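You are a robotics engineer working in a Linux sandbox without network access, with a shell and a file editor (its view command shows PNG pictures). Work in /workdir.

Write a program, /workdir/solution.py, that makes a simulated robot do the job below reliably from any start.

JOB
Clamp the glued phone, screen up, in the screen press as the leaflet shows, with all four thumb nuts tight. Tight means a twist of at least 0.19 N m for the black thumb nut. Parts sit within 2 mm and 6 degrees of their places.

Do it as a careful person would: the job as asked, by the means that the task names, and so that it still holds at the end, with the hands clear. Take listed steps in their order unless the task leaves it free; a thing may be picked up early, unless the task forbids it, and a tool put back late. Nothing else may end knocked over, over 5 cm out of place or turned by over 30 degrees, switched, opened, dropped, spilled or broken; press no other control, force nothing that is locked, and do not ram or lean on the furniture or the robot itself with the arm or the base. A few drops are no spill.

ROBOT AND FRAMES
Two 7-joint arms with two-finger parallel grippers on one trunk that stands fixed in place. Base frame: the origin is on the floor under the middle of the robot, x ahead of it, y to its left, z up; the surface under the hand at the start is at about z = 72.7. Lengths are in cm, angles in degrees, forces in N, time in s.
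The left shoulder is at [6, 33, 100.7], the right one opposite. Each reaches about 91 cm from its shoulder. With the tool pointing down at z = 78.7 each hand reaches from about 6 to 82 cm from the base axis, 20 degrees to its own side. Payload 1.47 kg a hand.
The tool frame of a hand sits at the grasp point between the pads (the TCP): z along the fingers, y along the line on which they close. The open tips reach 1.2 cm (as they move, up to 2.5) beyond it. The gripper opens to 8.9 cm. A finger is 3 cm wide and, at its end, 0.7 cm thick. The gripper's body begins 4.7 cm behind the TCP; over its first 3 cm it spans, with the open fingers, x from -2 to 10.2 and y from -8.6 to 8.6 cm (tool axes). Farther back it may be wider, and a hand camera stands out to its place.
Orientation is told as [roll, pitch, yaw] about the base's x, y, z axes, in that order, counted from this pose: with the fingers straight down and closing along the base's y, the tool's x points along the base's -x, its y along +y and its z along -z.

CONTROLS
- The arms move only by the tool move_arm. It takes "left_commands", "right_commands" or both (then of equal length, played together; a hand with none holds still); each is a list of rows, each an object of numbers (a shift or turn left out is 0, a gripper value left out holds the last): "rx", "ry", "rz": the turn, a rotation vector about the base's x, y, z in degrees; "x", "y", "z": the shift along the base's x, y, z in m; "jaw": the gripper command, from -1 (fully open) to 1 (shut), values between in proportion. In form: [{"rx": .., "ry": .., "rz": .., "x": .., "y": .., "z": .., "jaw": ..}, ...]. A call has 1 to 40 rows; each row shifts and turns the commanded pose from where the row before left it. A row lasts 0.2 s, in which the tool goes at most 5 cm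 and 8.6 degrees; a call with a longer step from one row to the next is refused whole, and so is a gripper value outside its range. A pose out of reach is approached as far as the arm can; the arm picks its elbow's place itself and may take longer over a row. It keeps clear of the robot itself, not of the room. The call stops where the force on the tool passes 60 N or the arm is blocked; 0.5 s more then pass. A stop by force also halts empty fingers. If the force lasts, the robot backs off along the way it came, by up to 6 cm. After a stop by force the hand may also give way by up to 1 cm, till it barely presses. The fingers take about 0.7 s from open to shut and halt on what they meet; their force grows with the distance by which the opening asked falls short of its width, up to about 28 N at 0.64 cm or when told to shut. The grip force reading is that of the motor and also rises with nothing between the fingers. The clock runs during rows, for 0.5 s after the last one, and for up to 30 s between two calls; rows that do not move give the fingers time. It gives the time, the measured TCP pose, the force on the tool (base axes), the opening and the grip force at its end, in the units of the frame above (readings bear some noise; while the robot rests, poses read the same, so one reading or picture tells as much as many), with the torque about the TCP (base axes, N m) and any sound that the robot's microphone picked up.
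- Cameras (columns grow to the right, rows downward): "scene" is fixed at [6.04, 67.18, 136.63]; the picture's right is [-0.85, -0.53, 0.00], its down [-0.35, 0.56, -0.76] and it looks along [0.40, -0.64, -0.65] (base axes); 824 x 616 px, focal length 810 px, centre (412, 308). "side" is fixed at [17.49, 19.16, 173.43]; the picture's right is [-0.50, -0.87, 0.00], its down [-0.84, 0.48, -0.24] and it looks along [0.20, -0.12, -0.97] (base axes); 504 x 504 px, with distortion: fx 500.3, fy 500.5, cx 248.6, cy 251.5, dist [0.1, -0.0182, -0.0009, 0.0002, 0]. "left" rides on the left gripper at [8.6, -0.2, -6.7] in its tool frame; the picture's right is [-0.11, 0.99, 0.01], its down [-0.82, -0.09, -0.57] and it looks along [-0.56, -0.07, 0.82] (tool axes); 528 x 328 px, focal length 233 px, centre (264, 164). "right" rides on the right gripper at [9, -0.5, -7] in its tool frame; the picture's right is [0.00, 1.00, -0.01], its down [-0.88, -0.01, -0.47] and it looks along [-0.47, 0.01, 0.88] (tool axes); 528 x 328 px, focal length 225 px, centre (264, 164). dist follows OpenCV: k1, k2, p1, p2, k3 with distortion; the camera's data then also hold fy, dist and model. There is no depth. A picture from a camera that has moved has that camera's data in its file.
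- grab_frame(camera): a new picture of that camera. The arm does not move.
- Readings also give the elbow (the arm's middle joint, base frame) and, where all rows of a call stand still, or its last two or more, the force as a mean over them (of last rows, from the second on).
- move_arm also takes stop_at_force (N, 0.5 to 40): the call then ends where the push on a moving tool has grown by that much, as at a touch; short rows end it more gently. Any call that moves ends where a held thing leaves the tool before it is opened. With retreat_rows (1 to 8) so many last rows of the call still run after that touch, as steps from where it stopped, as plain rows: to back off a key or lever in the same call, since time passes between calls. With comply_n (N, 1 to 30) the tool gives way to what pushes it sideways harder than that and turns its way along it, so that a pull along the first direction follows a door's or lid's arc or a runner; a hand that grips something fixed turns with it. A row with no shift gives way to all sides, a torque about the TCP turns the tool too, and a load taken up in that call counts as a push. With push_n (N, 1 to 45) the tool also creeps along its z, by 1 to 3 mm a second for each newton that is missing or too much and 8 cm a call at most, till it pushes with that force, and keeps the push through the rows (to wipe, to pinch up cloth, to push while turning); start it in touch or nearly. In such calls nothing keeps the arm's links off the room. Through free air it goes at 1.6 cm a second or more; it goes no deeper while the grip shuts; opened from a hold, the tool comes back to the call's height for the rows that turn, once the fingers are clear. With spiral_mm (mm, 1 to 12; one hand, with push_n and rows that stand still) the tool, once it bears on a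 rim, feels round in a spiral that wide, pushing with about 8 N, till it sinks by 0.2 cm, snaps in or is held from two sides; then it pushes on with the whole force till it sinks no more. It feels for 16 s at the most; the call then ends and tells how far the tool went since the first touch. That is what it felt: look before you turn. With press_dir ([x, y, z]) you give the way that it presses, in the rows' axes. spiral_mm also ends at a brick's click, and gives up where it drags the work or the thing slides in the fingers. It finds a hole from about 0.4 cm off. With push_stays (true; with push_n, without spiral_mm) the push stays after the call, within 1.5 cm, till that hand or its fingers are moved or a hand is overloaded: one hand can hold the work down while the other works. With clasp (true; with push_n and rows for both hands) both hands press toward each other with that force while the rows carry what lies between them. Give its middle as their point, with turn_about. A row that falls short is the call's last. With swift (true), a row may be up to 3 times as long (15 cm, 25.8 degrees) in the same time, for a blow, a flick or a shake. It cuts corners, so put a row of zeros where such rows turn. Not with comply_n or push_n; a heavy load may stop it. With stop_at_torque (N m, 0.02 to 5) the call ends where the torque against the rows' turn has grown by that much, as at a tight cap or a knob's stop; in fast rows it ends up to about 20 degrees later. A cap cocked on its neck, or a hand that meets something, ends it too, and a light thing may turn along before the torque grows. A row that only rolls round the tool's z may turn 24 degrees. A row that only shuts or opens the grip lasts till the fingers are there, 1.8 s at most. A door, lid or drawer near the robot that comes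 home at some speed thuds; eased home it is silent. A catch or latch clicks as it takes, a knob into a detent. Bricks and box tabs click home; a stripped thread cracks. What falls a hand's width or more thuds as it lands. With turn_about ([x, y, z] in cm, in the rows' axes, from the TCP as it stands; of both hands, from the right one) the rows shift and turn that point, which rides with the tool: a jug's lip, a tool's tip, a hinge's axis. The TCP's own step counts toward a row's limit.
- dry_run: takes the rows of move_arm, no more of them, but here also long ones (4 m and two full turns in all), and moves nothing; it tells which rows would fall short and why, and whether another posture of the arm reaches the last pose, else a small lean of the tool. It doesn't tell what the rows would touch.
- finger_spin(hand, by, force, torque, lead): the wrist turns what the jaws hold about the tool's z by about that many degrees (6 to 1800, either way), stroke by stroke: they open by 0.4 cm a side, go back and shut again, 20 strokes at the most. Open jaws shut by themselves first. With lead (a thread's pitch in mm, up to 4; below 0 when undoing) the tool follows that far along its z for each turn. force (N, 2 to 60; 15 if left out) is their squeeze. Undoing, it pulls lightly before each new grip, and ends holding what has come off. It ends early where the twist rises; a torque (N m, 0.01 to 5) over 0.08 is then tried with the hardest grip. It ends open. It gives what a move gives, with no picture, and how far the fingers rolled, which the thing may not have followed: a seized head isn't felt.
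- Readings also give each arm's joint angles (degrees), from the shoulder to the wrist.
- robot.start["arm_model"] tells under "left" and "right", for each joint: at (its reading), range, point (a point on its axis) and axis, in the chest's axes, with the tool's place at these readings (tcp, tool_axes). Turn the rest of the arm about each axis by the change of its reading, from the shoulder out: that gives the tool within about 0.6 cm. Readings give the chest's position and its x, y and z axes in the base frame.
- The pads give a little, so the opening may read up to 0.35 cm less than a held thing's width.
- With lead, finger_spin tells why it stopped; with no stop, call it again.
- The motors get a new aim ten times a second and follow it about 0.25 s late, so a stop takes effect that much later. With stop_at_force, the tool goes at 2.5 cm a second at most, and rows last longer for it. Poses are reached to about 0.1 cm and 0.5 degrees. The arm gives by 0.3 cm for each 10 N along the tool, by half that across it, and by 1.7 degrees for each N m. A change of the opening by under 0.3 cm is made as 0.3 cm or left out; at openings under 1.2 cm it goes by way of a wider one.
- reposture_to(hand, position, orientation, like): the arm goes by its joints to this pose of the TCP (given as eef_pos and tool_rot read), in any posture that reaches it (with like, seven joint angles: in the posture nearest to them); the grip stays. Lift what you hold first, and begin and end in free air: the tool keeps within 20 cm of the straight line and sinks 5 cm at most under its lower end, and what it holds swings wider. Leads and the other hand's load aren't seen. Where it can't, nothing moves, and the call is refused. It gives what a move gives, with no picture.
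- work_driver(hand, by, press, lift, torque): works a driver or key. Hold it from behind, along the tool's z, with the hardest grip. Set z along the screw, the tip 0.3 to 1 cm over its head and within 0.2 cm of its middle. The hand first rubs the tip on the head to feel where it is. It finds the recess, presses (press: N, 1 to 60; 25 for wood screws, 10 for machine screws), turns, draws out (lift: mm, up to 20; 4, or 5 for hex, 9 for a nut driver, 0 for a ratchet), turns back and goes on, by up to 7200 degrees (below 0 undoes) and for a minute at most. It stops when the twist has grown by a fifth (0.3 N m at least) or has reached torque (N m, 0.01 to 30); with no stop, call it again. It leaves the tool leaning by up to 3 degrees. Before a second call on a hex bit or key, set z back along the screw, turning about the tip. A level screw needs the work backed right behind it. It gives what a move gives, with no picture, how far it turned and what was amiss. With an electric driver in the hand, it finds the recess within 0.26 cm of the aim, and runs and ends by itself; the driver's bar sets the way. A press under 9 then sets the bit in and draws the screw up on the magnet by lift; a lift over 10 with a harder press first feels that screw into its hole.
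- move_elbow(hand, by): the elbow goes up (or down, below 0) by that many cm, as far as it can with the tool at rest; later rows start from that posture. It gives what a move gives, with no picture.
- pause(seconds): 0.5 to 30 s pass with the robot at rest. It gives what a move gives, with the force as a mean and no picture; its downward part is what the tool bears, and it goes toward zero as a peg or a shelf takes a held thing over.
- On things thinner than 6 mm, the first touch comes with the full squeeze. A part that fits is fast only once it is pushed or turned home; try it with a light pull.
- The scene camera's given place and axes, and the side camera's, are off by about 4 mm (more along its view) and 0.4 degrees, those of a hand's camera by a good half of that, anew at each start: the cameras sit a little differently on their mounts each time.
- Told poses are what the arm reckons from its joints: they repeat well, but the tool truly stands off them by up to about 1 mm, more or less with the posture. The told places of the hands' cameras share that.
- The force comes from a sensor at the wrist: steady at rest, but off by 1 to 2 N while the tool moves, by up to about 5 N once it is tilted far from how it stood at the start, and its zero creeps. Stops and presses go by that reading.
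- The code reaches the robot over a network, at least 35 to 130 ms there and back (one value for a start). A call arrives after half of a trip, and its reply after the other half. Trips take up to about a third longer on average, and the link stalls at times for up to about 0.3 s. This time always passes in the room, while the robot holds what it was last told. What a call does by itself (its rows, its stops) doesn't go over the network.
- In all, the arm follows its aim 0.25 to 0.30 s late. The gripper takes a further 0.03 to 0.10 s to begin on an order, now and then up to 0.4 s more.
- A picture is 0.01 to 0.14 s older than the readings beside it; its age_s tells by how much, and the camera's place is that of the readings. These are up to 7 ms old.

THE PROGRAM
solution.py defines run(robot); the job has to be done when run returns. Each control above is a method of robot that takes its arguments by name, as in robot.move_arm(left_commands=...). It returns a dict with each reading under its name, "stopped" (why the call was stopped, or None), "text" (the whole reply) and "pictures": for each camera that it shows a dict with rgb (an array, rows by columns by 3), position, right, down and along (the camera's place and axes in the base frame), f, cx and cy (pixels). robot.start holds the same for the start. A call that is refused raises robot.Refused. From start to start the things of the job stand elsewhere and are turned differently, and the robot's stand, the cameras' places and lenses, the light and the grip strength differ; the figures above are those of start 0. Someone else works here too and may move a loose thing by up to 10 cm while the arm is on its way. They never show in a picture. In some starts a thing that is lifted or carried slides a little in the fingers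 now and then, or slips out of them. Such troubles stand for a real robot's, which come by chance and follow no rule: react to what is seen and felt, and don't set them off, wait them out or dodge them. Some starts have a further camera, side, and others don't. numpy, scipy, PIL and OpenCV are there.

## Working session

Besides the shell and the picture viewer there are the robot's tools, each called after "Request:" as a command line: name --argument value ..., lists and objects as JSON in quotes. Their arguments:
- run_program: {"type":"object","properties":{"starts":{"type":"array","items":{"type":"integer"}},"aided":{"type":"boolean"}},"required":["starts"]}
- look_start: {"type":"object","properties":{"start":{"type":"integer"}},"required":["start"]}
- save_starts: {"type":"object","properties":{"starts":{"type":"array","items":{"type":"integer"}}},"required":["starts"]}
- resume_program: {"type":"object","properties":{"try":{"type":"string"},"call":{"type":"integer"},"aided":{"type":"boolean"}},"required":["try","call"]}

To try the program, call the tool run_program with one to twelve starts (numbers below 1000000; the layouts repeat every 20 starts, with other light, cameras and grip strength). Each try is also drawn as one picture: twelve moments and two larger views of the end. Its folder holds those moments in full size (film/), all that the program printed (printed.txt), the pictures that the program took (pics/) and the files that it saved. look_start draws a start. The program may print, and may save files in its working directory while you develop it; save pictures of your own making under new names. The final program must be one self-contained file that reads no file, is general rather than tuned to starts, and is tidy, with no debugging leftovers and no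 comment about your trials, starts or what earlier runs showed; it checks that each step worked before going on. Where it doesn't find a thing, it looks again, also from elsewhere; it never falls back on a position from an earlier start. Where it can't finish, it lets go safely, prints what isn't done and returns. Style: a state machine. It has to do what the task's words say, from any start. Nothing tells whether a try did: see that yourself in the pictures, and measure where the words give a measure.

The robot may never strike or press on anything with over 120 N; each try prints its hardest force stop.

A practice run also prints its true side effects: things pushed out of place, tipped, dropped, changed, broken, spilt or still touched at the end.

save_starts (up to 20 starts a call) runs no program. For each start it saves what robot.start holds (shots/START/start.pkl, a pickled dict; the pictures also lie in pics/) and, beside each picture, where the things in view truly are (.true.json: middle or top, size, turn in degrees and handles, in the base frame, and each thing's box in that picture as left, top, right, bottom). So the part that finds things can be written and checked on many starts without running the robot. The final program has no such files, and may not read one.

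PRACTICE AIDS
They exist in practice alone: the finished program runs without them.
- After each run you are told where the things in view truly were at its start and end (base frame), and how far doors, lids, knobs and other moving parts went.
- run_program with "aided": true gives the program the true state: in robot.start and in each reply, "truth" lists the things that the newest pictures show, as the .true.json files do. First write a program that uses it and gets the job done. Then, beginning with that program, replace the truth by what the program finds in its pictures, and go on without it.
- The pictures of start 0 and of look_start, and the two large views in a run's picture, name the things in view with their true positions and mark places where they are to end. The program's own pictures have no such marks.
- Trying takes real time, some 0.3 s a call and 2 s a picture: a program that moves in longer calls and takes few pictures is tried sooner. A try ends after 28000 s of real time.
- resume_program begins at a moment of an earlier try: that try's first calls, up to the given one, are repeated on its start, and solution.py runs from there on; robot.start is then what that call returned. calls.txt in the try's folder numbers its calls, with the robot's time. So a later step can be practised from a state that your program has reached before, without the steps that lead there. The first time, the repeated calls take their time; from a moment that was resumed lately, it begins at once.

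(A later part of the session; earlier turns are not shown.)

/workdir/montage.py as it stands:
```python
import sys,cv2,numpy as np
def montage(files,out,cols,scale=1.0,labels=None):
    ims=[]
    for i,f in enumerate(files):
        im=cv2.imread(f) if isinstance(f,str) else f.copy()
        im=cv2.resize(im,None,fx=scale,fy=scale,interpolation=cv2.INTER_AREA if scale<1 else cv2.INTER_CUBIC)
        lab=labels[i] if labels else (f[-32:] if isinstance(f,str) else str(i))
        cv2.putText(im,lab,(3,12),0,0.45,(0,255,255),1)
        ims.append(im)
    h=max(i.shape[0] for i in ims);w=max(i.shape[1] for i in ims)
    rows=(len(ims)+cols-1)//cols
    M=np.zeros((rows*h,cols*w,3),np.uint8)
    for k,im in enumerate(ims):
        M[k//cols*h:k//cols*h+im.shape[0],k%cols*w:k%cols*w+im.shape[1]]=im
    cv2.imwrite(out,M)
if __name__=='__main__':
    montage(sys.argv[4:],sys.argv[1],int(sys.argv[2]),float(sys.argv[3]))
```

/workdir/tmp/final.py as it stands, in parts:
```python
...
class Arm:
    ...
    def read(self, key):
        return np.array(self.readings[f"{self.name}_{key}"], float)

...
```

View /workdir/tmp/m.png

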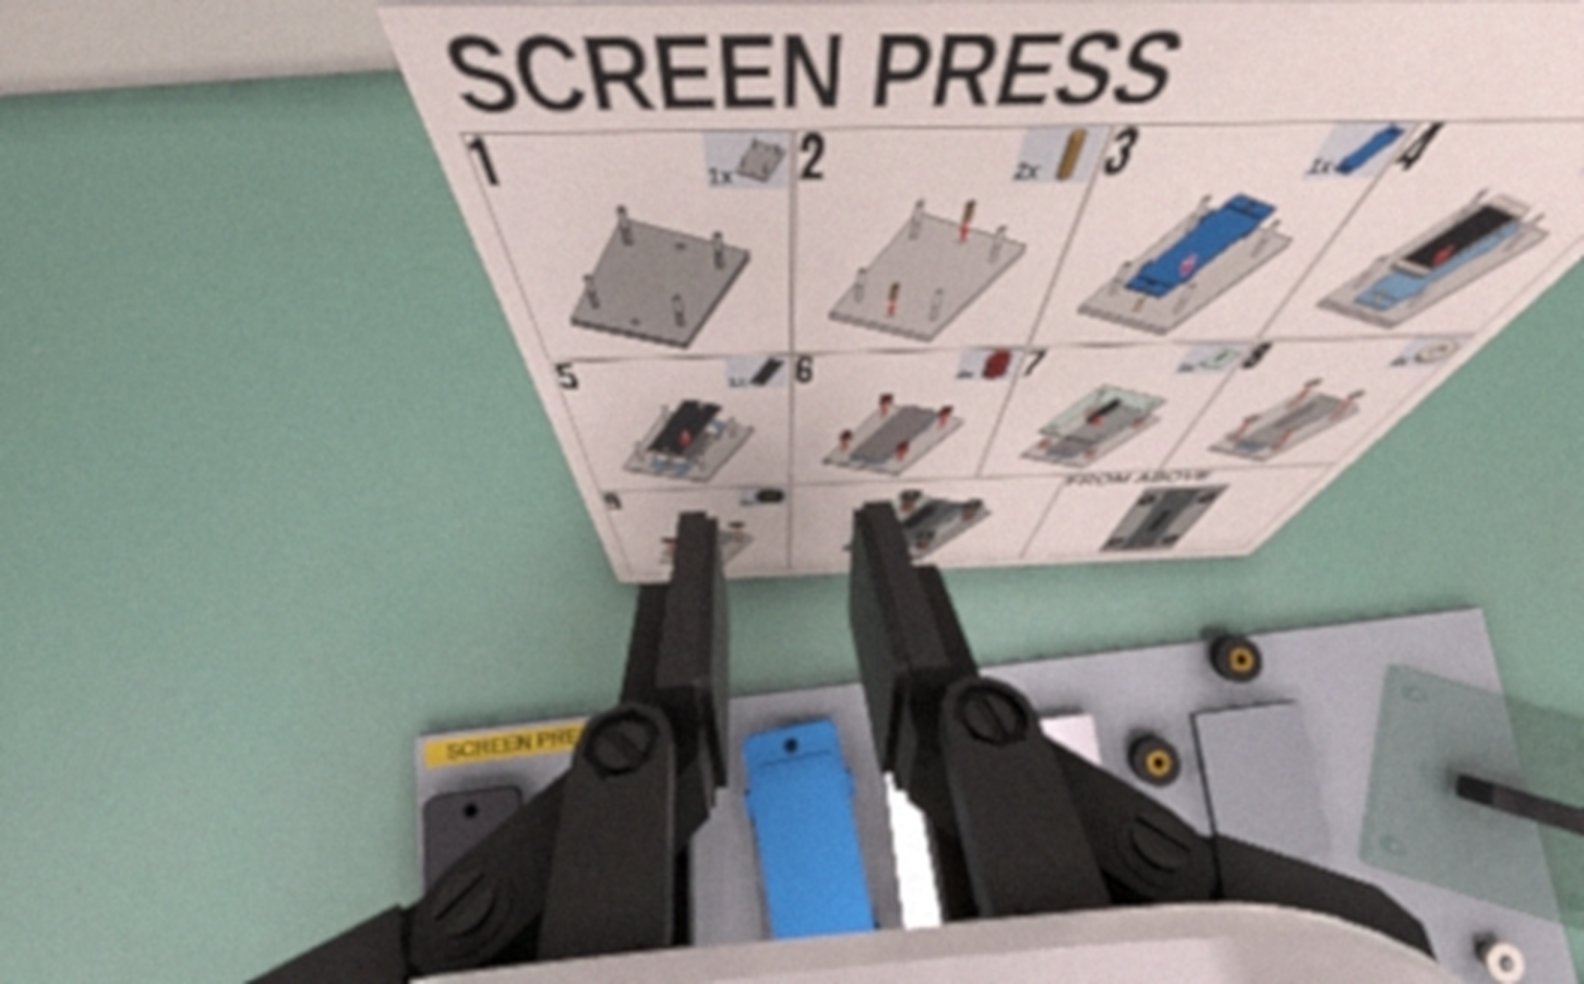

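```bash
cd /workdir && cat src/p1_geometry.py src/p2_models.py | grep -v '#DBG'
```

```text
"""Clamp the glued phone in the screen press, in the leaflet's order.

Dowels, mould, phone, foam pad, stop sleeves, pressure plate, washers, thumb nuts.

Each hand's camera is calibrated on its own fingers. Every thing is then located by
fitting the edges of its model to pictures, and every part is guided home by a picture
that shows both the part and the press. Lengths are in cm, angles in degrees.
"""
import contextlib
import copy
import itertools
from dataclasses import dataclass, replace
from enum import Enum, auto
from functools import cached_property

import cv2
import numpy as np
from scipy.spatial.transform import Rotation

# ---------------------------------------------------------------- geometry

X, Y, Z = np.eye(3)


def unit(v):
    return v / np.maximum(np.linalg.norm(v, axis=-1, keepdims=True), 1e-9)


def wrap(angle):
    return (angle + 180) % 360 - 180


def shifted(vector):
    pose = np.eye(4)
    pose[:3, 3] = vector
    return pose


def turned(vector, about=(0, 0, 0)):
    pose = np.eye(4)
    pose[:3, :3] = cv2.Rodrigues(np.radians(np.asarray(vector, float)))[0]
    pose[:3, 3] = about - pose[:3, :3] @ about
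    return pose


def inverse(pose):
    return np.linalg.inv(pose)


def carry(pose, points):
    return np.asarray(points) @ pose[:3, :3].T + pose[:3, 3]


def place_of(pose):
    return pose[:3, 3].copy()


def turn_between(a, b):
    """The rotation vector, in base axes, that turns pose a like pose b."""
    return Rotation.from_matrix(b[:3, :3] @ a[:3, :3].T).as_rotvec(degrees=True)


def distance(a, b):
    return np.linalg.norm(a[:3, 3] - b[:3, 3])


def angle_between(u, v):
    return np.degrees(np.arccos(np.clip(u @ v, -1, 1)))


def swing_between(u, v):
    """The least rotation vector that turns direction u into v."""
    return unit(np.cross(u, v)) * angle_between(u, v)


def heading(v):
    return np.degrees(np.arctan2(v[1], v[0]))


def yaw_of(pose):
    return heading(pose[:3, 0])


def tilt_of(pose):
    return angle_between(pose[:3, 2], Z)


def level(position, yaw=0.0):
    return shifted(position) @ turned(Z * yaw)


def compass(count):
    """So many level unit vectors, evenly spread."""
    a = np.arange(count) * 2 * np.pi / count
    return np.c_[np.cos(a), np.sin(a), 0 * a]


def spread(low, high, step):
    return np.linspace(low, high, int(np.ceil((high - low) / step)) + 1)


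def lattice(*axes):
    return np.stack(np.meshgrid(*axes, indexing="ij"), -1).reshape(-1, len(axes))


# ---------------------------------------------------------------- models

class Shape:
    """Upright blocks and posts with marks on them: their edges and their surface."""

    def __init__(self):
        # An edge sample: point, step along the edge, normals of both faces, and the
        # height of the side face where the edge shows against that face too.
        self.edges = np.zeros((0, 13))
        self.solids = np.zeros((0, 8))  # middle, half sizes, whether round, whether clear
        self.cloud = np.zeros((0, 3))

    def _edge(self, points, steps, face, side, rim=0.0):
        columns = [np.broadcast_to(c, points.shape) for c in (points, steps, face, side)]
        self.edges = np.vstack([self.edges, np.c_[np.hstack(columns), [rim] * len(points)]])

    def line(self, a, b, face=Z, side=Z, rim=0.0, step=0.25):
        a, b = np.array(a, float), np.array(b, float)
        count = int(np.clip(np.linalg.norm(b - a) / step, 3, 100))
        points = a + np.outer(np.arange(count) + 0.5, b - a) / count
        self._edge(points, (b - a) / count, face, side, rim)
        return self

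    def ring(self, x, y, z, radius, face=Z, outline=False, rim=0.0):
        out = compass(int(12 + 20 * radius))
        steps = np.cross(Z, out) * 2 * np.pi * radius / len(out)
        self._edge([x, y, z] + out * radius, steps, face, out if outline else face, rim)
        return self

    def frame(self, x, y, z, hx, hy, corner=0.1, face=Z, outline=False, rim=0.0):
        for out, far, half in ((X, hx, hy), (-X, hx, hy), (Y, hy, hx), (-Y, hy, hx)):
            middle, along = [x, y, z] + out * far, np.cross(Z, out) * (half - corner)
            self.line(middle - along, middle + along, face, out if outline else face, rim)
        return self

    def block(self, x, y, hx, hy, low, high, corner=0.1, rim=False, clear=False):
        self.frame(x, y, high, hx, hy, corner, Z, True, rim * (high - low))
        self.frame(x, y, low, hx, hy, corner, -Z, True)
        if high - low > 1.5:
            for a, b in CORNERS:
                foot = np.array([x + a * (hx - 0.04), y + b * (hy - 0.04), low + 0.2])
                self.line(foot, foot + Z * (high - low - 0.4), a * X, b * Y)
        solid = [x, y, (low + high) / 2, hx, hy, (high - low) / 2, False, clear]
        self.solids = np.vstack([self.solids, solid])
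        xs, ys = spread(-hx, hx, 0.5), spread(-hy, hy, 0.5)
        points = np.vstack([lattice(xs, [-hy, hy], [low, high]),
                            lattice([-hx, hx], ys, [low, high]),
                            lattice(xs[2:-1:2], ys[2:-1:2], [low, high])])
        self.cloud = np.vstack([self.cloud, points + [x, y, 0]])
        return self

    def post(self, x, y, radius, low, high, chamfer=0.0, rim=False):
        self.ring(x, y, high - chamfer, radius, Z, True, rim * (high - low))
        self.ring(x, y, low + chamfer, radius, -Z, True)
        solid = [x, y, (low + high) / 2, radius, radius, (high - low) / 2 - chamfer, True, False]
        self.solids = np.vstack([self.solids, solid])
        out = compass(int(6 + 10 * radius)) * radius
        self.cloud = np.vstack([self.cloud] + [out + [x, y, z] for z in spread(low, high, 1)])
        return self

    def add(self, other, offset=(0, 0, 0), scale=1.0):
        edges, solids = other.edges.copy(), other.solids.copy()
        for rows in (edges, solids):
            rows[:, :6] *= np.resize(scale, 6)
            rows[:, :3] += offset
        self.edges = np.vstack([self.edges, edges])
        self.solids = np.vstack([self.solids, solids])
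        self.cloud = np.vstack([self.cloud, other.cloud * scale + offset])
        return self

    def scaled(self, scale):
        return Shape().add(self, scale=scale)

    @property
    def middle(self):
        return (self.cloud.min(0) + self.cloud.max(0)) / 2

    def hides(self, points, eye, grow=-0.01):
        """Which of the points the shape covers, seen from the eye."""
        hidden = np.zeros(len(points), bool)
        ray = eye - points + 1e-9
        for solid in self.solids[self.solids[:, 7] == 0]:
            start, half = points - solid[:3], solid[3:6] + grow
            a, b = (-half - start) / ray, (half - start) / ray
            enter = np.maximum(np.minimum(a, b).max(1), 0)
            leave = np.minimum(np.maximum(a, b).min(1), 1)
            if solid[6]:
                square = (ray[:, :2] ** 2).sum(1)
                nearest = -(start[:, :2] * ray[:, :2]).sum(1) / square
                chord = nearest ** 2 - ((start[:, :2] ** 2).sum(1) - half[0] ** 2) / square
                chord = np.sqrt(np.maximum(chord, 0))
                enter = np.maximum(enter, nearest - chord)
                leave = np.minimum(leave, nearest + chord)
            hidden |= enter < leave
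        return hidden

    def edges_from(self, eye, focal):
        """Points and steps of the edges that a camera at the eye sees."""
        edges = self.edges
        look = eye - edges[:, :3]
        face, side = (look * edges[:, 6:9]).sum(1), (look * edges[:, 9:12]).sum(1)
        mark = (edges[:, 6:9] == edges[:, 9:12]).all(1)
        apart = edges[:, 12] * side * focal / (look ** 2).sum(1) > 3
        seen = [edges[(face * side < 0) | ((face > 0) & (mark | apart)), :6]]
        for x, y, z, radius, _, half in self.solids[self.solids[:, 6] > 0, :6]:
            toward = (eye - [x, y, z]) * [1, 1, 0]
            cosine = radius / max(np.linalg.norm(toward), 1e-6)
            count = int(2 * half / 0.15)
            if cosine < 0.9 and count:
                heights = np.outer(((np.arange(count) + 0.5) * 2 / count - 1) * half, Z)
                for sine in np.sqrt(1 - cosine ** 2) * np.array([-1, 1]):
                    out = cosine * unit(toward) + sine * np.cross(Z, unit(toward))
                    seen.append(np.c_[[x, y, z] + radius * out + heights, [Z * 0.15] * count])
        seen = np.vstack(seen)
        return seen[~self.hides(seen[:, :3], eye)]


# The kit at scale 1. Its frame: the middle of the press's top face, x toward the leaflet.
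CORNERS = ((1, 1), (-1, -1), (1, -1), (-1, 1))
STUDS = [(5.63 * a, 4.66 * b) for a, b in CORNERS]
HOLES = [(6.99, 0.0), (-6.99, 0.0)]
HOLE_DEPTH = 0.89
THREAD, PITCH = 0.82, 0.125  # a nut slides down its stud till it is THREAD above the washer
TABLE_GUESS = 72.7  # the height of the table that the job tells; pictures refine it
STUD_TOP, TRAY_TOP, TABLE_TOP = 4.64, -1.335, -2.09
TRAY = (-2.385, 0.12, 14.39, 33.96)  # middle and half sizes, as for those below
PRESS = (0.0, 0.0, 8.925, 6.395)
LABEL = (11.1, 27.0, 0.8, 6.1)
RISERS = [(1.05, 12.6, 5.8, 1.92), (2.0, 21.6, 4.62, 1.92), (1.05, 30.1, 5.8, 1.92),
          (3.65, -16.5, 4.35, 3.35)]
RISER_TOP = -0.56
PEG_ROW = (-10.45, -16.42, -22.39, -28.36)
WASHER_PEGS = [(-7.8, y) for y in PEG_ROW]
SLEEVE_PEGS = [(-12.0, y) for y in (10.5, 15.85, 21.2, 26.5)]
SOCKETS = [(-13.1, 3.8), (-13.1, -3.8)]
LEAFLET_HALF, LEAFLET_HEIGHT, LEAFLET_LEAN = 20.5, 30.0, 30.0
HEIGHTS = dict(dowel=2.62, mould=0.47, phone=0.76, pad=0.57, sleeve=1.87, plate=0.76,
               washer=0.4, nut=1.45)


def press_shape():
    shape = Shape().block(*PRESS, TRAY_TOP + 0.1, 0, rim=True)
    for x, y in STUDS:
        shape.post(x, y, 0.38, -0.1, STUD_TOP, chamfer=0.08).ring(x, y, STUD_TOP, 0.275)
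    for x, y in HOLES:
        shape.ring(x, y, 0, 0.405)
    return shape


def tray_shape():
    return Shape().block(*TRAY, TABLE_TOP, TRAY_TOP, rim=True)


def holders_shape():
    """The pegs, sockets and risers that are fixed on the tray."""
    shape = Shape()
    for x, y in WASHER_PEGS:
        shape.post(x, y, 0.7, TRAY_TOP, RISER_TOP).post(x, y, 0.33, RISER_TOP, -0.15)
    for y in PEG_ROW:
        shape.post(-13.35, y, 0.3, TRAY_TOP, -0.4)
    for x, y in SLEEVE_PEGS:
        shape.post(x, y, 0.33, TRAY_TOP, -0.2)
    for x, y in SOCKETS:
        shape.post(x, y, 0.8, TRAY_TOP, -0.5)
    for riser in RISERS:
        shape.block(*riser, TRAY_TOP, RISER_TOP)
    return shape


def leaflet_shape():
    """The leaning card; its origin is the middle of its lower edge."""
    up = turned(Y * LEAFLET_LEAN)[:3, 2]
    front, across = np.cross(up, Y), Y * LEAFLET_HALF
    shape = Shape().line(-across, across, front, front)
    for foot in (-across, across):
        shape.line(foot, foot + up * LEAFLET_HEIGHT, front, front)
    grid = lattice(spread(0, LEAFLET_HEIGHT, 1.5), spread(-LEAFLET_HALF, LEAFLET_HALF, 1.5))
    shape.cloud = grid @ [up, Y]
    return shape


def part_shape(kind):
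    """A part; its origin is the middle of its underside, x its long axis."""
    shape, top = Shape(), HEIGHTS[kind]
    if kind == "dowel":
        shape.post(0, 0, 0.375, 0, top, chamfer=0.08)
    elif kind == "sleeve":
        shape.post(0, 0, 0.85, 0, top, rim=True).ring(0, 0, top, 0.43).ring(0, 0, 0, 0.43, -Z)
    elif kind == "washer":
        shape.post(0, 0, 1.045, 0, top, rim=True).ring(0, 0, top, 0.445)
    elif kind == "nut":
        shape.post(0, 0, 1.4, 0.5, top).post(0, 0, 0.8, 0, 0.5)
        shape.ring(0, 0, top, 0.38).ring(0, 0, top, 0.61)
    elif kind == "phone":
        shape.block(0, 0, 5.87, 2.78, 0, top, corner=0.7, rim=True)
        shape.frame(-0.204, 0, top, 4.835, 2.506)  # the screen; the earpiece is toward +x
    elif kind == "plate":
        shape.block(0, 0, 7.35, 6.1, 0, top, corner=0.6, clear=True)
        shape.block(0, 0, 2.86, 0.71, top, 2.85)
    elif kind == "pad":
        shape.block(0, 0, 7.92, 2.7, 0, top, corner=0.7)
    elif kind == "mould":
        shape.block(0, 0, 7.92, 2.8, 0, top, corner=0.7)
        for a, b in CORNERS:
            shape.block(4.25 * a, 3.02 * b, 0.68, 0.18, 0, 0.76)
        for a in (-1, 1):
            shape.block(6.1 * a, 0, 0.15, 2.1, top, 0.76)
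    if kind in ("mould", "pad"):
        for x, y in HOLES:
            shape.ring(x, y, top, 0.45 if kind == "pad" else 0.425)
    return shape


def lying(kind, scale):
    """The pose of a round part on its side, along x, in the frame of the spot under it."""
    return (shifted(Z * WIDTHS[kind] * scale / 2) @ turned(Y * 90)
            @ shifted(-Z * HEIGHTS[kind] * scale / 2))


def overturned(kind, scale):
    """The same for a round part that is upside down."""
    return turned(X * 180, Z * HEIGHTS[kind] * scale / 2)


def tip_reach(width):
    """How far the fingertips reach beyond the TCP at an opening."""
    return np.sqrt(5.37 ** 2 - (width / 2 - 0.927) ** 2) - 2.896


def finger_outline(width):
    """The fingers' edges that the hand's camera sees against the room, in the tool frame."""
    shape = Shape()
    for a, b in (((-1.368, 0.017, -3.2), (-1.368, 0.017, -0.5)),
                 ((-1.1, 0.017, 0), (1.0, 0.017, 0)),
                 ((1.577, 0.27, 0), (1.577, 0.52, 0)),
                 ((1.7, 0.693, -0.4), (1.7, 0.693, -1.3)),
                 ((0.894, 1.391, -2.0), (0.894, 1.391, -3.1))):
        for side in (-1, 1):
            ends = (np.array([a, b]) + [0, width / 2, tip_reach(width)]) * [1, side, 1]
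            shape.line(*ends, X, X, step=0.1)
    return shape


def finger_boxes(width, play=0.0):
    """Fingers and knuckles in the tool frame (middles, half sizes), as they open by play."""
    gap, tip = width / 2, tip_reach(width)
    return np.array([(0, side * (gap + hy + play / 4), tip - back, hx, hy + play / 4, hz)
                     for side in (-1, 1) for back, hx, hy, hz in (
                         (0.8, 1.55, 0.35, 0.8), (2.7, 1.6, 0.5, 1.1),
                         (4.9, 1.7, 1.4, 1.1), (7.5, 1.7, 2.3, 1.5))])


def finger_shape(width):
    shape = Shape()
    shape.solids = np.pad(finger_boxes(width), ((0, 0), (0, 2)))
    return shape


SKIN = 0.16  # fingertips touch a surface when pictures put them this far above it
HAND_BOXES = np.array([(8.9, 0, -6.9, 1.8, 2.2, 1.2),  # camera
                       (8.0, 0, -11.0, 4.3, 2.2, 3.5),  # its back and bracket
                       (0, 0, -7.5, 3.2, 5.8, 2.5),  # housing
                       (0, 0, -20.0, 4.4, 6.2, 10.0),  # wrist
                       (-5.4, 0, -12.6, 1.7, 2.2, 2.7)])  # box on the housing's back
```

```bash
cd /workdir && cat src/p3_vision.py | grep -v '#DBG'; cat > unused.py <<'EOF'
import ast,sys,collections,builtins,re
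src=open(sys.argv[1]).read(); t=ast.parse(src)
loads=collections.Counter(); attrs=collections.Counter()
for n in ast.walk(t):
    if isinstance(n,ast.Name) and isinstance(n.ctx,ast.Load): loads[n.id]+=1
    if isinstance(n,ast.Attribute) and isinstance(n.ctx,ast.Load): attrs[n.attr]+=1
defined=set(dir(builtins))
for n in t.body:
    names=[]
    if isinstance(n,(ast.FunctionDef,ast.ClassDef)): names=[n.name]
    elif isinstance(n,ast.Assign): names=[x.id for tg in n.targets for x in ast.walk(tg) if isinstance(x,ast.Name)]
    elif isinstance(n,(ast.Import,ast.ImportFrom)): names=[(a.asname or a.name) for a in n.names]
    defined|=set(names)
    for x in names:
        if not loads[x]: print('unused global',x)
for n in ast.walk(t):
    if isinstance(n,ast.ClassDef):
        for m in n.body:
            if isinstance(m,ast.FunctionDef) and not attrs[m.name] and not m.name.startswith('__'): print('unused method',n.name,m.name)
            if isinstance(m,ast.AnnAssign) and not attrs[m.target.id]: print('unused field',n.name,m.target.id)
    if isinstance(n,ast.Attribute) and isinstance(n.ctx,ast.Store) and not attrs[n.attr]: print('unused attr',n.attr,n.lineno)
def top(node):
    for c in node.body:
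        if isinstance(c,ast.FunctionDef): yield c
        if isinstance(c,ast.ClassDef): yield from top(c)
for f in top(t):
    st={x.id for x in ast.walk(f) if isinstance(x,ast.Name) and isinstance(x.ctx,ast.Store)}|{a.arg for a in ast.walk(f) if isinstance(a,ast.arg)}|{x.name for x in ast.walk(f) if isinstance(x,(ast.FunctionDef,ast.ExceptHandler)) and x is not f and x.name}
    ld={x.id for x in ast.walk(f) if isinstance(x,ast.Name) and isinstance(x.ctx,ast.Load)}
    for x in st-ld-{'_','self'}: print('unused local',f.name,x)
    for x in ld-st-defined: print('UNDEFINED',f.name,x)
for i,l in enumerate(src.splitlines(),1):
    if len(l)>120: print('long',i)
    if l!=l.rstrip(): print('trailing',i)
EOF
python unused.py tmp/final.py
```

```text
# ---------------------------------------------------------------- pictures

class View:
    """A picture with its camera's pose, and the things known to stand in its way."""

    def __init__(self, picture, pose=None):
        rgb = picture["rgb"]
        self.pose = camera_pose(picture) if pose is None else pose
        self.focal = picture["f"]
        self.centre = np.array([picture["cx"], picture["cy"]]) - 0.5
        self.size = np.array(rgb.shape[1::-1])
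        if "dist" in picture:
            ideal = np.diag([self.focal, self.focal, 1.0])
            ideal[:2, 2] = self.centre
            lens = ideal.copy()
            lens[1, 1] = picture["fy"]
            rgb = cv2.undistort(rgb, lens, np.array(picture["dist"], float), None, ideal)
        self.image = cv2.GaussianBlur(rgb.astype(np.float32), (0, 0), 0.6)
        steps = np.linalg.norm(np.diff(self.image[::4], axis=1), axis=2)
        self.grain = 0.7 + np.median(steps)
        self.covers = []  # (shape, pose, margin)
        self.grey = np.full(3, 140.0)  # the tray's colour in this picture
        self._features = {}

    def project(self, points):
        local = carry(inverse(self.pose), points)
        return local[:, :2] / np.maximum(local[:, 2:], 1e-3) * self.focal + self.centre

    def sees(self, points, border=3):
        pixels = self.project(points)
        seen = ((pixels > border) & (pixels < self.size - 1 - border)).all(1)
        for shape, pose, margin in self.covers:
            into = inverse(pose)
            seen[seen] = ~shape.hides(carry(into, points[seen]), (into @ self.pose)[:3, 3], margin)
        return seen

    @cached_property
    def clear(self):
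        """A picture that is 1 where nothing known stands in the way, else 0."""
        columns, rows = (np.arange(1.5, n, 4) for n in self.size)
        rays = (lattice(rows, columns)[:, ::-1] - self.centre) / self.focal
        seen = self.sees(carry(self.pose, 100 * np.c_[rays, np.ones(len(rays))]), border=2)
        return cv2.resize(seen.reshape(len(rows), -1).astype(np.float32), self.size)

    def without(self, outlines):
        """The same view, blind within the outline of each set of points."""
        view = copy.copy(self)
        view.clear = self.clear.copy()
        for points in outlines:
            ahead = points[carry(inverse(self.pose), points)[:, 2] > 2]
            if len(ahead):
                hull = cv2.convexHull(self.project(ahead).round().astype(np.int32))
                cv2.fillConvexPoly(view.clear, hull, 0)
                cv2.polylines(view.clear, [hull], True, 0, 4)
        return view

    def behind(self, covers):
        """The same view, with more things known to stand in its way."""
        view = copy.copy(self)
        view.covers = self.covers + covers
        return view

    def colours(self, points):
        """The colours at those of the points that are in sight."""
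        pixels = self.project(points[self.sees(points)]).round().astype(int)
        return self.image[pixels[:, 1], pixels[:, 0]]

    def feature(self, kind):
        if kind not in self._features:
            self._features[kind] = likeness(kind, self.image, self.grey)
        return self._features[kind]


def camera_pose(picture):
    pose = shifted(picture["position"])
    axes = np.array([picture["right"], picture["down"], picture["along"]]).T
    pose[:3, :3] = Rotation.from_matrix(axes).as_matrix()
    return pose


def sample(image, pixels):
    pixels = np.ascontiguousarray(pixels, np.float32)
    return cv2.remap(image, pixels, None, cv2.INTER_CUBIC, borderMode=cv2.BORDER_REPLICATE)


def likeness(kind, colours, grey):
    """How much colours look like a kind of thing: about 0 on the tray, 1 on the thing."""
    r, g, b = np.moveaxis(np.log((colours + 8) / (grey + 8)).astype(np.float32), -1, 0)
    if kind == "rim":  # a narrow, bright strip
        return np.clip(cv2.morphologyEx(r, cv2.MORPH_TOPHAT, np.ones((9, 9))) / 0.17, 0, 1.5)
    if kind == "sleeve":
        return np.clip((r - g - 0.25) / 0.55, 0, 1.5)
    if kind == "dowel":
        return np.clip((np.minimum(r, g + 0.1) - b) / 0.6 - 3 * np.maximum(r - g - 0.5, 0), 0, 1.5)
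    if kind == "mould":
        return np.clip(np.minimum(b - r - 0.2, 4 * (b - g) + 0.2) / 0.6, 0, 1.5)
    if kind == "table":
        return np.clip(np.minimum(g - r, 2 * (g - b) + 0.6) / 0.25, -0.5, 2.5)
    if kind == "washer":
        return np.clip((r + np.clip(r - b, -0.1, 0.2)) / 0.35, -1.5, 3)
    return -np.maximum(np.maximum(r, g), b) / 0.8


@dataclass
class Fit:
    pose: np.ndarray
    scale: float = 1.0
    score: float = 0.0  # the share of the edges in sight that the pictures bear out
    length: float = 0.0  # of the edges in sight, in pixels


class Profiles:
    """The strength of a picture's edges across each visible edge of a posed shape."""

    def __init__(self, view, shape, pose, scale, pivot, span, kind):
        eye = (inverse(pose) @ view.pose)[:3, 3] / scale
        edges = shape.edges_from(eye, view.focal) * scale
        edges = edges[view.sees(carry(pose, edges[:, :3]))]
        self.count = len(edges)
        if not self.count:
            return
        points = carry(pose, edges[:, :3])
        pixels = view.project(points)
        along = (view.project(carry(pose, edges[:, :3] + 0.01 * edges[:, 3:])) - pixels) * 100
        self.length = np.minimum(np.linalg.norm(along, axis=1), 3.0)
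        along = unit(along)
        self.across = along[:, ::-1] * [1, -1]
        self.step = 0.25 if span < 6 else 0.5
        gap = int(1 / self.step)
        offsets = np.arange(-np.ceil(span) - 0.5, np.ceil(span) + 0.6, self.step)
        self.offsets = offsets[gap // 2:-gap // 2]
        spots = pixels[:, None] + offsets[:, None] * self.across[:, None]
        image = view.image if kind is None else 70 * view.feature(kind)
        values = np.atleast_3d(sum(sample(image, spots + k * along[:, None]) for k in (-1, 0, 1)))
        self.slope = np.linalg.norm(values[:, gap:] - values[:, :-gap], axis=2) / 3 / view.grain
        local = carry(inverse(view.pose), points)
        moves = np.c_[self.across, -(self.across * local[:, :2]).sum(1) / local[:, 2]]
        moves = moves * view.focal / local[:, 2:] @ view.pose[:3, :3].T
        self.jacobian = np.c_[moves, np.radians(np.cross(points - pivot, moves)),
                              (moves * (points - place_of(pose))).sum(1)]

    def merit(self, changes, blur):
        """How well the edges would meet after each of these changes of the pose."""
        strength = cv2.GaussianBlur(self.slope ** 2 / (self.slope ** 2 + 25), (31, 1), blur)
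        column = (self.jacobian @ changes.T - self.offsets[0]) / self.step
        column = np.clip(column.round().astype(int), 0, len(self.offsets) - 1)
        return self.length @ np.take_along_axis(strength, column, 1)

    def nearest(self, width):
        """For each sample the offset of the likeliest edge, and how distinct that is."""
        slope, rows = self.slope, np.arange(self.count)
        peaks = (slope[:, 1:-1] >= slope[:, 2:]) & (slope[:, 1:-1] >= slope[:, :-2])
        rank = peaks * slope[:, 1:-1] * np.exp(-0.5 * (self.offsets[1:-1] / width) ** 2)
        best = rank.argmax(1) + 1
        a, b, c = (slope[rows, best + k] for k in (-1, 0, 1))
        between = np.clip(0.5 * (a - c) / np.minimum(a - 2 * b + c, -1e-6), -1, 1)
        return self.offsets[best] + self.step * between, np.clip((b - 0.9) / 1.3, 0, 1)


def fit(shape, guess, views, shift, swing, kind=None, stretch=0.0, axes=np.eye(3),
        pivot=None, slack=0.25, noise=0.5):
    """Fit a shape's edges to pictures.

    shift, swing (along and about the axes) and stretch tell how far off the guess may be.
    kind names the colour that guides the first, coarse search. Each of several pictures
    may be off as a whole by slack pixels. shape may be a list, one for each picture.
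    """
    shapes = shape if isinstance(shape, list) else [shape] * len(views)
    if pivot is None:
        pivot = carry(guess, shapes[0].middle)
    basis = np.zeros((7, 7))
    basis[:3, :3], basis[3:6, 3:6], basis[6, 6] = axes * shift, axes * swing, stretch

    def posed(state):
        change = basis @ state[:7]
        return shifted(change[:3]) @ turned(change[3:6], pivot) @ guess, 1 + change[6]

    def measure(state, span, colour):
        found = [Profiles(v, s, *posed(state), pivot, span, colour) for v, s in zip(views, shapes)]
        return [(i, p) for i, p in enumerate(found) if p.count]

    state = np.zeros(7 + 2 * len(views))
    profiles = measure(state, 2, None)
    if not profiles:
        return Fit(guess)
    doubt = max(np.linalg.norm(p.jacobian @ basis, axis=1).mean() for _, p in profiles)
    trials = np.random.default_rng(0).normal(size=(700, 7))
    trials[0], breadth = 0, 1.2
    while doubt * breadth > 1.0:
        changes = trials * breadth
        profiles = measure(state, np.clip(3 * doubt * breadth, 6, 45), kind)
        merit = sum(p.merit(changes @ basis.T, 1 + 0.4 * doubt * breadth) for _, p in profiles)
        merit = merit * (1 - 0.01 * ((state[:7] + changes)[:, basis.any(0)] ** 2).sum(1))
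        state[:7] += changes[merit.argmax()]
        breadth *= 0.4
    for width, colour in ((2.0, kind), (1.5, kind), (1.2, None), (0.9, None), (0.9, None)):
        rows = []
        for i, p in measure(state, 5, colour):
            jacobian = np.zeros((p.count, len(state)))
            jacobian[:, :7] = p.jacobian @ basis
            jacobian[:, 7 + 2 * i:9 + 2 * i] = p.across * slack * (len(views) > 1)
            rows.append(np.c_[np.transpose(p.nearest(width)), p.length, jacobian])
        if not rows:
            return Fit(guess)
        rows = np.vstack(rows)
        (offset, distinct, length), jacobian = rows[:, :3].T, rows[:, 3:]
        offset = offset + jacobian[:, :7] @ state[:7]
        for tolerance in width * np.array([1.0, 0.7, 0.5, 0.4]):
            miss = offset - jacobian @ state
            weight = distinct * length / 3 / noise ** 2 / (1 + (miss / tolerance) ** 2)
            normal = jacobian.T @ (jacobian * weight[:, None]) + np.eye(len(state))
            state = np.linalg.solve(normal, jacobian.T @ (weight * offset))
    met = np.clip(1.5 - np.abs(offset - jacobian @ state), 0, 1)
    return Fit(*posed(state), (met * distinct) @ length / length.sum(), length.sum())


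def chart_of(views, kind, points):
    """How much each of a grid of points looks like a kind of thing in the pictures."""
    total, weights = np.zeros((2,) + points.shape[:2], np.float32)
    for view in views:
        pixels = view.project(points.reshape(-1, 3)).reshape(*points.shape[:2], 2).clip(-9, 9999)
        look = place_of(view.pose) - points
        weight = (sample(view.clear, pixels) > 0.9) * (look[..., 2] / (look ** 2).sum(2)) ** 3
        total += weight * sample(view.feature(kind), pixels)
        weights += weight
    return total / np.maximum(weights, 1e-20)


def stands_out(chart, box, yaw, band, cell):
    """For each cell, how much a box there (a disc, without hy) differs from the band round it."""
    mx, my, hx, hy = box
    reach = int((np.hypot(abs(mx) + hx, abs(my) + hy) + band) / cell) + 1
    rows, columns = np.mgrid[-reach:reach + 1, -reach:reach + 1] * cell
    c, s = np.cos(np.radians(yaw)), np.sin(np.radians(yaw))
    x, y = c * rows + s * columns - mx, c * columns - s * rows - my
    out = np.maximum(np.abs(x) - hx, np.abs(y) - hy) if hy else np.hypot(x, y) - hx
    inner, outer = (out < 0) & (out > -2 * band), (out > 0.3 * band) & (out < band)

    def mean(cells):
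        return cv2.filter2D(chart, -1, cells / cells.sum())

    if hy:
        return mean(inner) - mean(outer)
    sectors = [mean(outer & (x * a + y * b > 0.9 * np.hypot(x, y))) for a, b, _ in compass(8)]
    return mean(inner) - np.sort(sectors, axis=0)[5:7].mean(0)  # an edge doesn't pass for a disc


def peaks(scores, floor, apart, most):
    """(layer, row, column) of the highest places in a stack of charts."""
    best = scores.max(0)
    rows, columns = np.nonzero((best > floor) & (best >= cv2.dilate(best, np.ones((apart, apart)))))
    order = np.argsort(-best[rows, columns])[:most]
    return [(scores[:, r, c].argmax(), r, c) for r, c in zip(rows[order], columns[order])]


def overlap(views, kind, points):
    """How well the outline of these points agrees with a patch of the kind's colour."""
    common, either = 0.0, 1e-6
    for view in views:
        pixels = view.project(points)
        band = int(0.5 * view.focal / np.linalg.norm(points[0] - place_of(view.pose))) + 1
        low = np.clip(pixels.min(0) - band - 1, 0, view.size).astype(int)
        high = np.clip(pixels.max(0) + band + 2, 0, view.size).astype(int)
        if (high - low).min() < 3 or np.abs(pixels).max() > 2000:
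            continue
        hull = cv2.convexHull(((pixels - low) * 16).astype(np.int32))
        inner = cv2.fillConvexPoly(np.zeros((high - low)[::-1], np.uint8), hull, 1, shift=4)
        outer = cv2.dilate(inner, np.ones((2 * band + 1,) * 2)) - inner
        window = np.s_[low[1]:high[1], low[0]:high[0]]
        like, clear = view.feature(kind)[window], view.clear[window] > 0.9
        if (inner * clear).sum() > 10 and (outer * clear).sum() > 10:
            around = np.percentile(like[(outer > 0) & clear], 40)
            contrast = max(np.percentile(like[(inner > 0) & clear], 60) - around, 0.5)
            patch = (like > around + contrast / 2) & clear
            common += (inner * patch).sum()
            either += (inner * clear).sum() + (outer * patch).sum()
    return common / either


unused method Job survey
unused method Job gauge
unused method Job choose
unused method Job set_aside
unused method Job inspect
unused method Job insert
unused method Job press_home
unused method Job straighten
unused method Job check
unused method Job tighten
unused method Job recover
unused method Job finish
unused local twist depth
```

```bash
cd /workdir && grep -l "Planner" t*.py | tr '\n' ' '; echo; grep -l "rng\|random" t*.py | tr '\n' ' '; echo; cat dev.py | head -60; ls runs | awk -F_ '{print $1}' | uniq -c | tail -12; ls runs | grep '^04[4-7]' | tr '\n' ' '
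```

```text
t11.py t12.py t20.py t21.py t35.py t38.py t39.py t48.py t49.py t64.py t65.py 
t19.py t47.py t48.py t49.py t54.py t60.py 
import glob,pickle,json,os,sys,time
exec(''.join(open(f).read() for f in sorted(glob.glob('/workdir/src/p*.py'))))
exec(open('/workdir/dbg.py').read())
from montage import montage
np.set_printoptions(precision=2,suppress=True,linewidth=200)
def overlay(view,items,size=None,pad=12,k=2):
    P=[]
    for shape,pose in items:
        e=shape.edges_from((inverse(pose)@view.pose)[:3,3],view.focal);p=carry(pose,e[:,:3]);P.append(view.project(p[view.sees(p)]))
    im=np.clip(view.image[...,::-1],0,255).astype(np.uint8);lo=np.zeros(2)
    if size and len(P[0]):
        lo=np.maximum(P[0].min(0)-pad,0).astype(int);hi=(P[0].max(0)+pad).astype(int);im=im[lo[1]:hi[1],lo[0]:hi[0]]
    if size: k=size/max(im.shape)
    im=cv2.resize(im,None,fx=k,fy=k,interpolation=cv2.INTER_CUBIC)
    for j,uv in enumerate(P):
        for q in (uv-lo+.5)*k: cv2.circle(im,(int(q[0]),int(q[1])),1 if k>3 else 0,[(0,255,255),(255,0,255),(0,255,0)][j%3],-1)
    return im
DOWN_=np.diag([-1.,1.,-1.,1.])
def toolpose(rd,h):
    p=shifted(rd[h+'_eef_pos']);p[:3,:3]=Rotation.from_euler('xyz',rd[h+'_tool_rot'],degrees=True).as_matrix();return p@DOWN_
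def load(pattern):
    out=[]
    for f in sorted(glob.glob(pattern)):
        d=pickle.load(open(f,'rb'));(h,p),=d['pictures'].items();out.append((h,p,d['last']))
    return out
def calib(D):
    M=inverse(toolpose(D[0][2],D[0][0]))@camera_pose(D[0][1])
    F=fit([finger_outline(rd[h+'_width']) for h,p,rd in D],np.eye(4),[View(p,M) for h,p,rd in D],(0.15,0.15,0.3),0.15,axes=M[:3,:3],pivot=place_of(M),slack=0.1,noise=1.0)
    return inverse(M)@inverse(F.pose)@M
def mkviews(D,E):
    V=[]
    for h,p,rd in D:
        v=View(p,camera_pose(p)@E);v.covers.append((finger_shape(rd[h+'_width']),toolpose(rd,h),0.15));V.append(v)
    return V
def survey(s):
    V=[]
    for c in 'lr':
        D=load(f'runs/006_start{s}/{c}?.pkl');V+=mkviews(D,calib(D))
    return V
NAMES={'brass dowel':'dowel','blue mould':'mould','glued phone':'phone','foam pad':'pad','clear pressure plate':'plate','red stop sleeve':'sleeve','white washer':'washer','black thumb nut':'nut'}
def truth(s):
    T={}
    for f in glob.glob(f'shots/{s}/pics/*.true.json'):
        for t in json.load(open(f))['things']:
            if t['name'] in NAMES: T[tuple(t['centre'])]=t
    return list(T.values())
def bench(s):
    V=survey(s);kit,sc=pickle.load(open(f'tmp/kit{s}.pkl','rb'))
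    kit[2,3]={1:74.6,5:72.9,8:74.42,9:72.92,10:73.2,13:74.27}[s]+1.335*sc-.15
    k=fit(tray_shape().add(press_shape()).scaled(sc),kit,V,(.2,.2,0),(0,0,.3),stretch=.01,slack=1.)
    B=Bench(k.pose,sc*k.scale)
    for v in V: B.balance(v)
    return B,V
def log(*a): print(*a)
def ckpt(run,call):
    f=[f for f in sorted(glob.glob(f'runs/{run}/c[0-9]*.pkl')) if int(os.path.basename(f)[1:5])<=call][-1]
    return unpickle(f)[0]
def viewat(job,run,call):
    (h,p,rd),=load(f'runs/{run}/v{call:04d}.pkl');a=job.arms[h=='right'];a.readings=rd;job.arm=a
    return job.bench.balance(a.view_of(p,a.pose,a.width))
      8 040
     12 041
      6 042
     12 043
      1 044
      1 045
     12 046
     12 047
      6 048
      2 049
      2 050
     12 051
044_start153 045_start153 046_start161 046_start163 046_start164 046_start165 046_start167 046_start168 046_start169 046_start170 046_start173 046_start174 046_start176 046_start179 047_start163 047_start167 047_start200 047_start202 047_start206 047_start211 047_start212 047_start214 047_start215 047_start217 047_start218 047_start219 
```

```bash
cd /workdir && cat t48.py; echo -----; cat t49.py; echo ----; cat t64.py | head -30
```

```text
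# feasibility of fallen parts at random places
from dev import *
import multiprocessing as mp
def one(a):
    r,kind,how,seed=a
    f=[l for l in open(f'runs/{r}/log.txt') if f'MOVE {kind}' in l][1];job=ckpt(r,int(f[1:].split(']')[0]));B=job.bench;B.set_scale(B.scale)
    rng=np.random.default_rng(seed);part=[p for p in B.loose if p.kind==kind][0]
    obstacles, cloud = B.obstacles(part), B.shapes[kind].cloud
    box = np.r_[B.shapes[kind].middle, np.ptp(cloud, axis=0) / 2][None]
    while 1:
        x,y=(rng.uniform(-15,8),rng.uniform(-30,8)) if seed%2 else (rng.uniform(-11,11),rng.uniform(-9,9))
        pose=B.at(x,y,0)@turned(Z*rng.uniform(0,360));pose[2,3]=floor=B.ground(place_of(pose)[None],B.fitted)[0]
        pose=pose@globals()[how](kind,B.scale)
        if gap_to(box,carry(inverse(pose),obstacles[obstacles[:,2]>floor+.05]))>.05:break
    part.pose=pose;P=Planner(B,job.arms,kind);H=len(P.holds(pose,part))
    for k in range(3):
        M=P.moves(part,k) if H else []
        if M:break
    else:k=None
    return a,round(x,1),round(y,1),round(heading(pose[:3,2])),H,k
upright=lambda k,s:np.eye(4)
if __name__=='__main__':
    cv2.setNumThreads(1)
    K=[('nut','overturned'),('nut','lying'),('washer','lying'),('nut','upright'),('washer','upright'),('sleeve','lying'),('dowel','lying')]
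    J=[(f'041_start{s}',k,h,s*10+i) for s in (121,128,130,132,133,134,136) for k,h in K for i in range(6)]
    R=mp.Pool(2).map(one,J,1)
    for k,h in K:
        Q=[x for x in R if x[0][1:3]==(k,h)];print(k,h,[sum(x[-1]==n for x in Q) for n in (0,1,2,None)],[(x[0][0][-3:],)+x[1:5] for x in Q if x[-1] is None])
-----
# which grips help for fallen parts at random places
from dev import *
import dev,multiprocessing as mp
def G(kind,scale,rest,width,spec):
    tip = tip_reach(width * scale) + SKIN
    def by_corner(x, height, lean):
        return tool_pose([x, 0, height], 180, lean) @ shifted([1.5 if lean >= 0 else -1.5, 0, -tip])
    return [Grip(inverse(rest)@turned(Z*a)@by_corner(*s),0,0) for s in spec for a in ((0,180) if kind=='nut' else (0,))]
def one(a):
    r,kind,how,seed=a
    f=[l for l in open(f'runs/{r}/log.txt') if f'MOVE {kind}' in l][1];job=ckpt(r,int(f[1:].split(']')[0]));B=job.bench;B.set_scale(B.scale)
    rng=np.random.default_rng(seed);part=[p for p in B.loose if p.kind==kind][0]
    obstacles, cloud = B.obstacles(part), B.shapes[kind].cloud
    box = np.r_[B.shapes[kind].middle, np.ptp(cloud, axis=0) / 2][None]
    while 1:
        x,y=(rng.uniform(-15,8),rng.uniform(-30,8)) if seed%2 else (rng.uniform(-11,11),rng.uniform(-9,9))
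        pose=B.at(x,y,0)@turned(Z*rng.uniform(0,360));pose[2,3]=floor=B.ground(place_of(pose)[None],B.fitted)[0]
        pose=pose@globals()[how](kind,B.scale)
        if gap_to(box,carry(inverse(pose),obstacles[obstacles[:,2]>floor+.05]))>.05:break
    part.pose=pose;P=Planner(B,job.arms,kind);out=[len(P.holds(pose,part))]
    rest=globals()[how](kind,B.scale);h=0.35*WIDTHS[kind] if how=='lying' else dict(nut=.5,washer=.1)[kind]
    base=[(-1.5,0,0),(-.6,0,15),(-.2,0,30)]
    high=[(x,h,l) for x,_,l in base]; edge=[(x,z,0) for x in (-.4,-2.6) for z in (0,h)]+[(-.2,z,45) for z in (0,h)]+[(.5,z,-15) for z in (0,h)]
    for spec in (base,base+high,base+high+edge):
        P.grips=G(kind,B.scale,rest,WIDTHS[kind],spec);out.append(out[0]+len(P.holds(pose,part)))
    dev.PLAY=.6;out.append(out[0]+len(P.holds(pose,part)));dev.PLAY=1.2
    if how=='lying':
        P.grips=G(kind,B.scale,turned(Z*90)@rest,HEIGHTS[kind],base+high+edge);P.width=HEIGHTS[kind]*B.scale;out.append(out[-2]+len(P.holds(pose,part)))
    else: out.append(out[-2])
    return a,round(x,1),round(y,1),round(heading(pose[:3,2])),out
upright=lambda k,s:np.eye(4)
if __name__=='__main__':
    cv2.setNumThreads(1)
    K=[('nut','overturned'),('nut','lying'),('washer','lying'),('nut','upright'),('washer','upright'),('sleeve','lying'),('dowel','lying')]
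    J=[(f'041_start{s}',k,h,s*10+i) for s in (121,128,130,132,133,134,136) for k,h in K for i in range(8)]
    R=mp.Pool(2).map(one,J,1)
    for k,h in K:
        Q=[x for x in R if x[0][1:3]==(k,h)];print(k,h,len(Q),(np.array([x[-1] for x in Q])==0).sum(0),[(x[0][0][-3:],)+x[1:4] for x in Q if x[-1][3]==0])
----
from t22 import *
r='047_start214';job,V=views(r,594);B=job.bench
c=np.array([80.2,-.6,74.4])
print('kit',place_of(B.kit),yaw_of(B.kit),B.scale,'local',carry(inverse(B.kit),c)/B.scale,TRAY,TRAY_TOP,TABLE_TOP)
L=carry(inverse(B.kit),B.leaflet);print('leaflet',L.min(0),L.max(0))
W=sorted([v for v in V if v.sees(c[None])[0]],key=lambda v:np.linalg.norm(place_of(v.pose)-c))
p=[p for p in B.loose if p.kind=='washer'][0];print(p.pose)
ims=[overlay(W[0],[(B.shapes['washer'],p.pose)],k=1.2)]+[zoom(v,[(B.shapes['washer'],p.pose)],c,half=24,k=8) for v in W[:2]]
montage(ims,'tmp/m.png',3,1.0,['']*3)
P=Planner(B,job.arms,'washer')
print(len(P.holds(p.pose,p)))
ob=B.obstacles(p)
import collections;C=collections.Counter()
for gi,grip in enumerate(P.grips):
  for spin in symmetries('washer',B.scale):
    t=p.pose@spin@grip.tool
    if abs(t[2,1])>.6 or t[2,2]>-.4 or t[2,0]<-.52: continue
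    for a in job.arms:
        s=P.strain(a,t);cr=P.crowding(t,ob,grip.width)
        C[s<np.inf,cr<np.inf]+=1
        if s+cr<np.inf or (abs(t[2,1])<.25 and (s<np.inf or cr<np.inf)) and gi<10 and a.side<0: print(gi,a.name,round(tool_yaw(t)%360),round(tool_lean(t)),round(t[2,1],2),round(s,1),round(cr,1))
print(C);print(HAND_BOXES)
```

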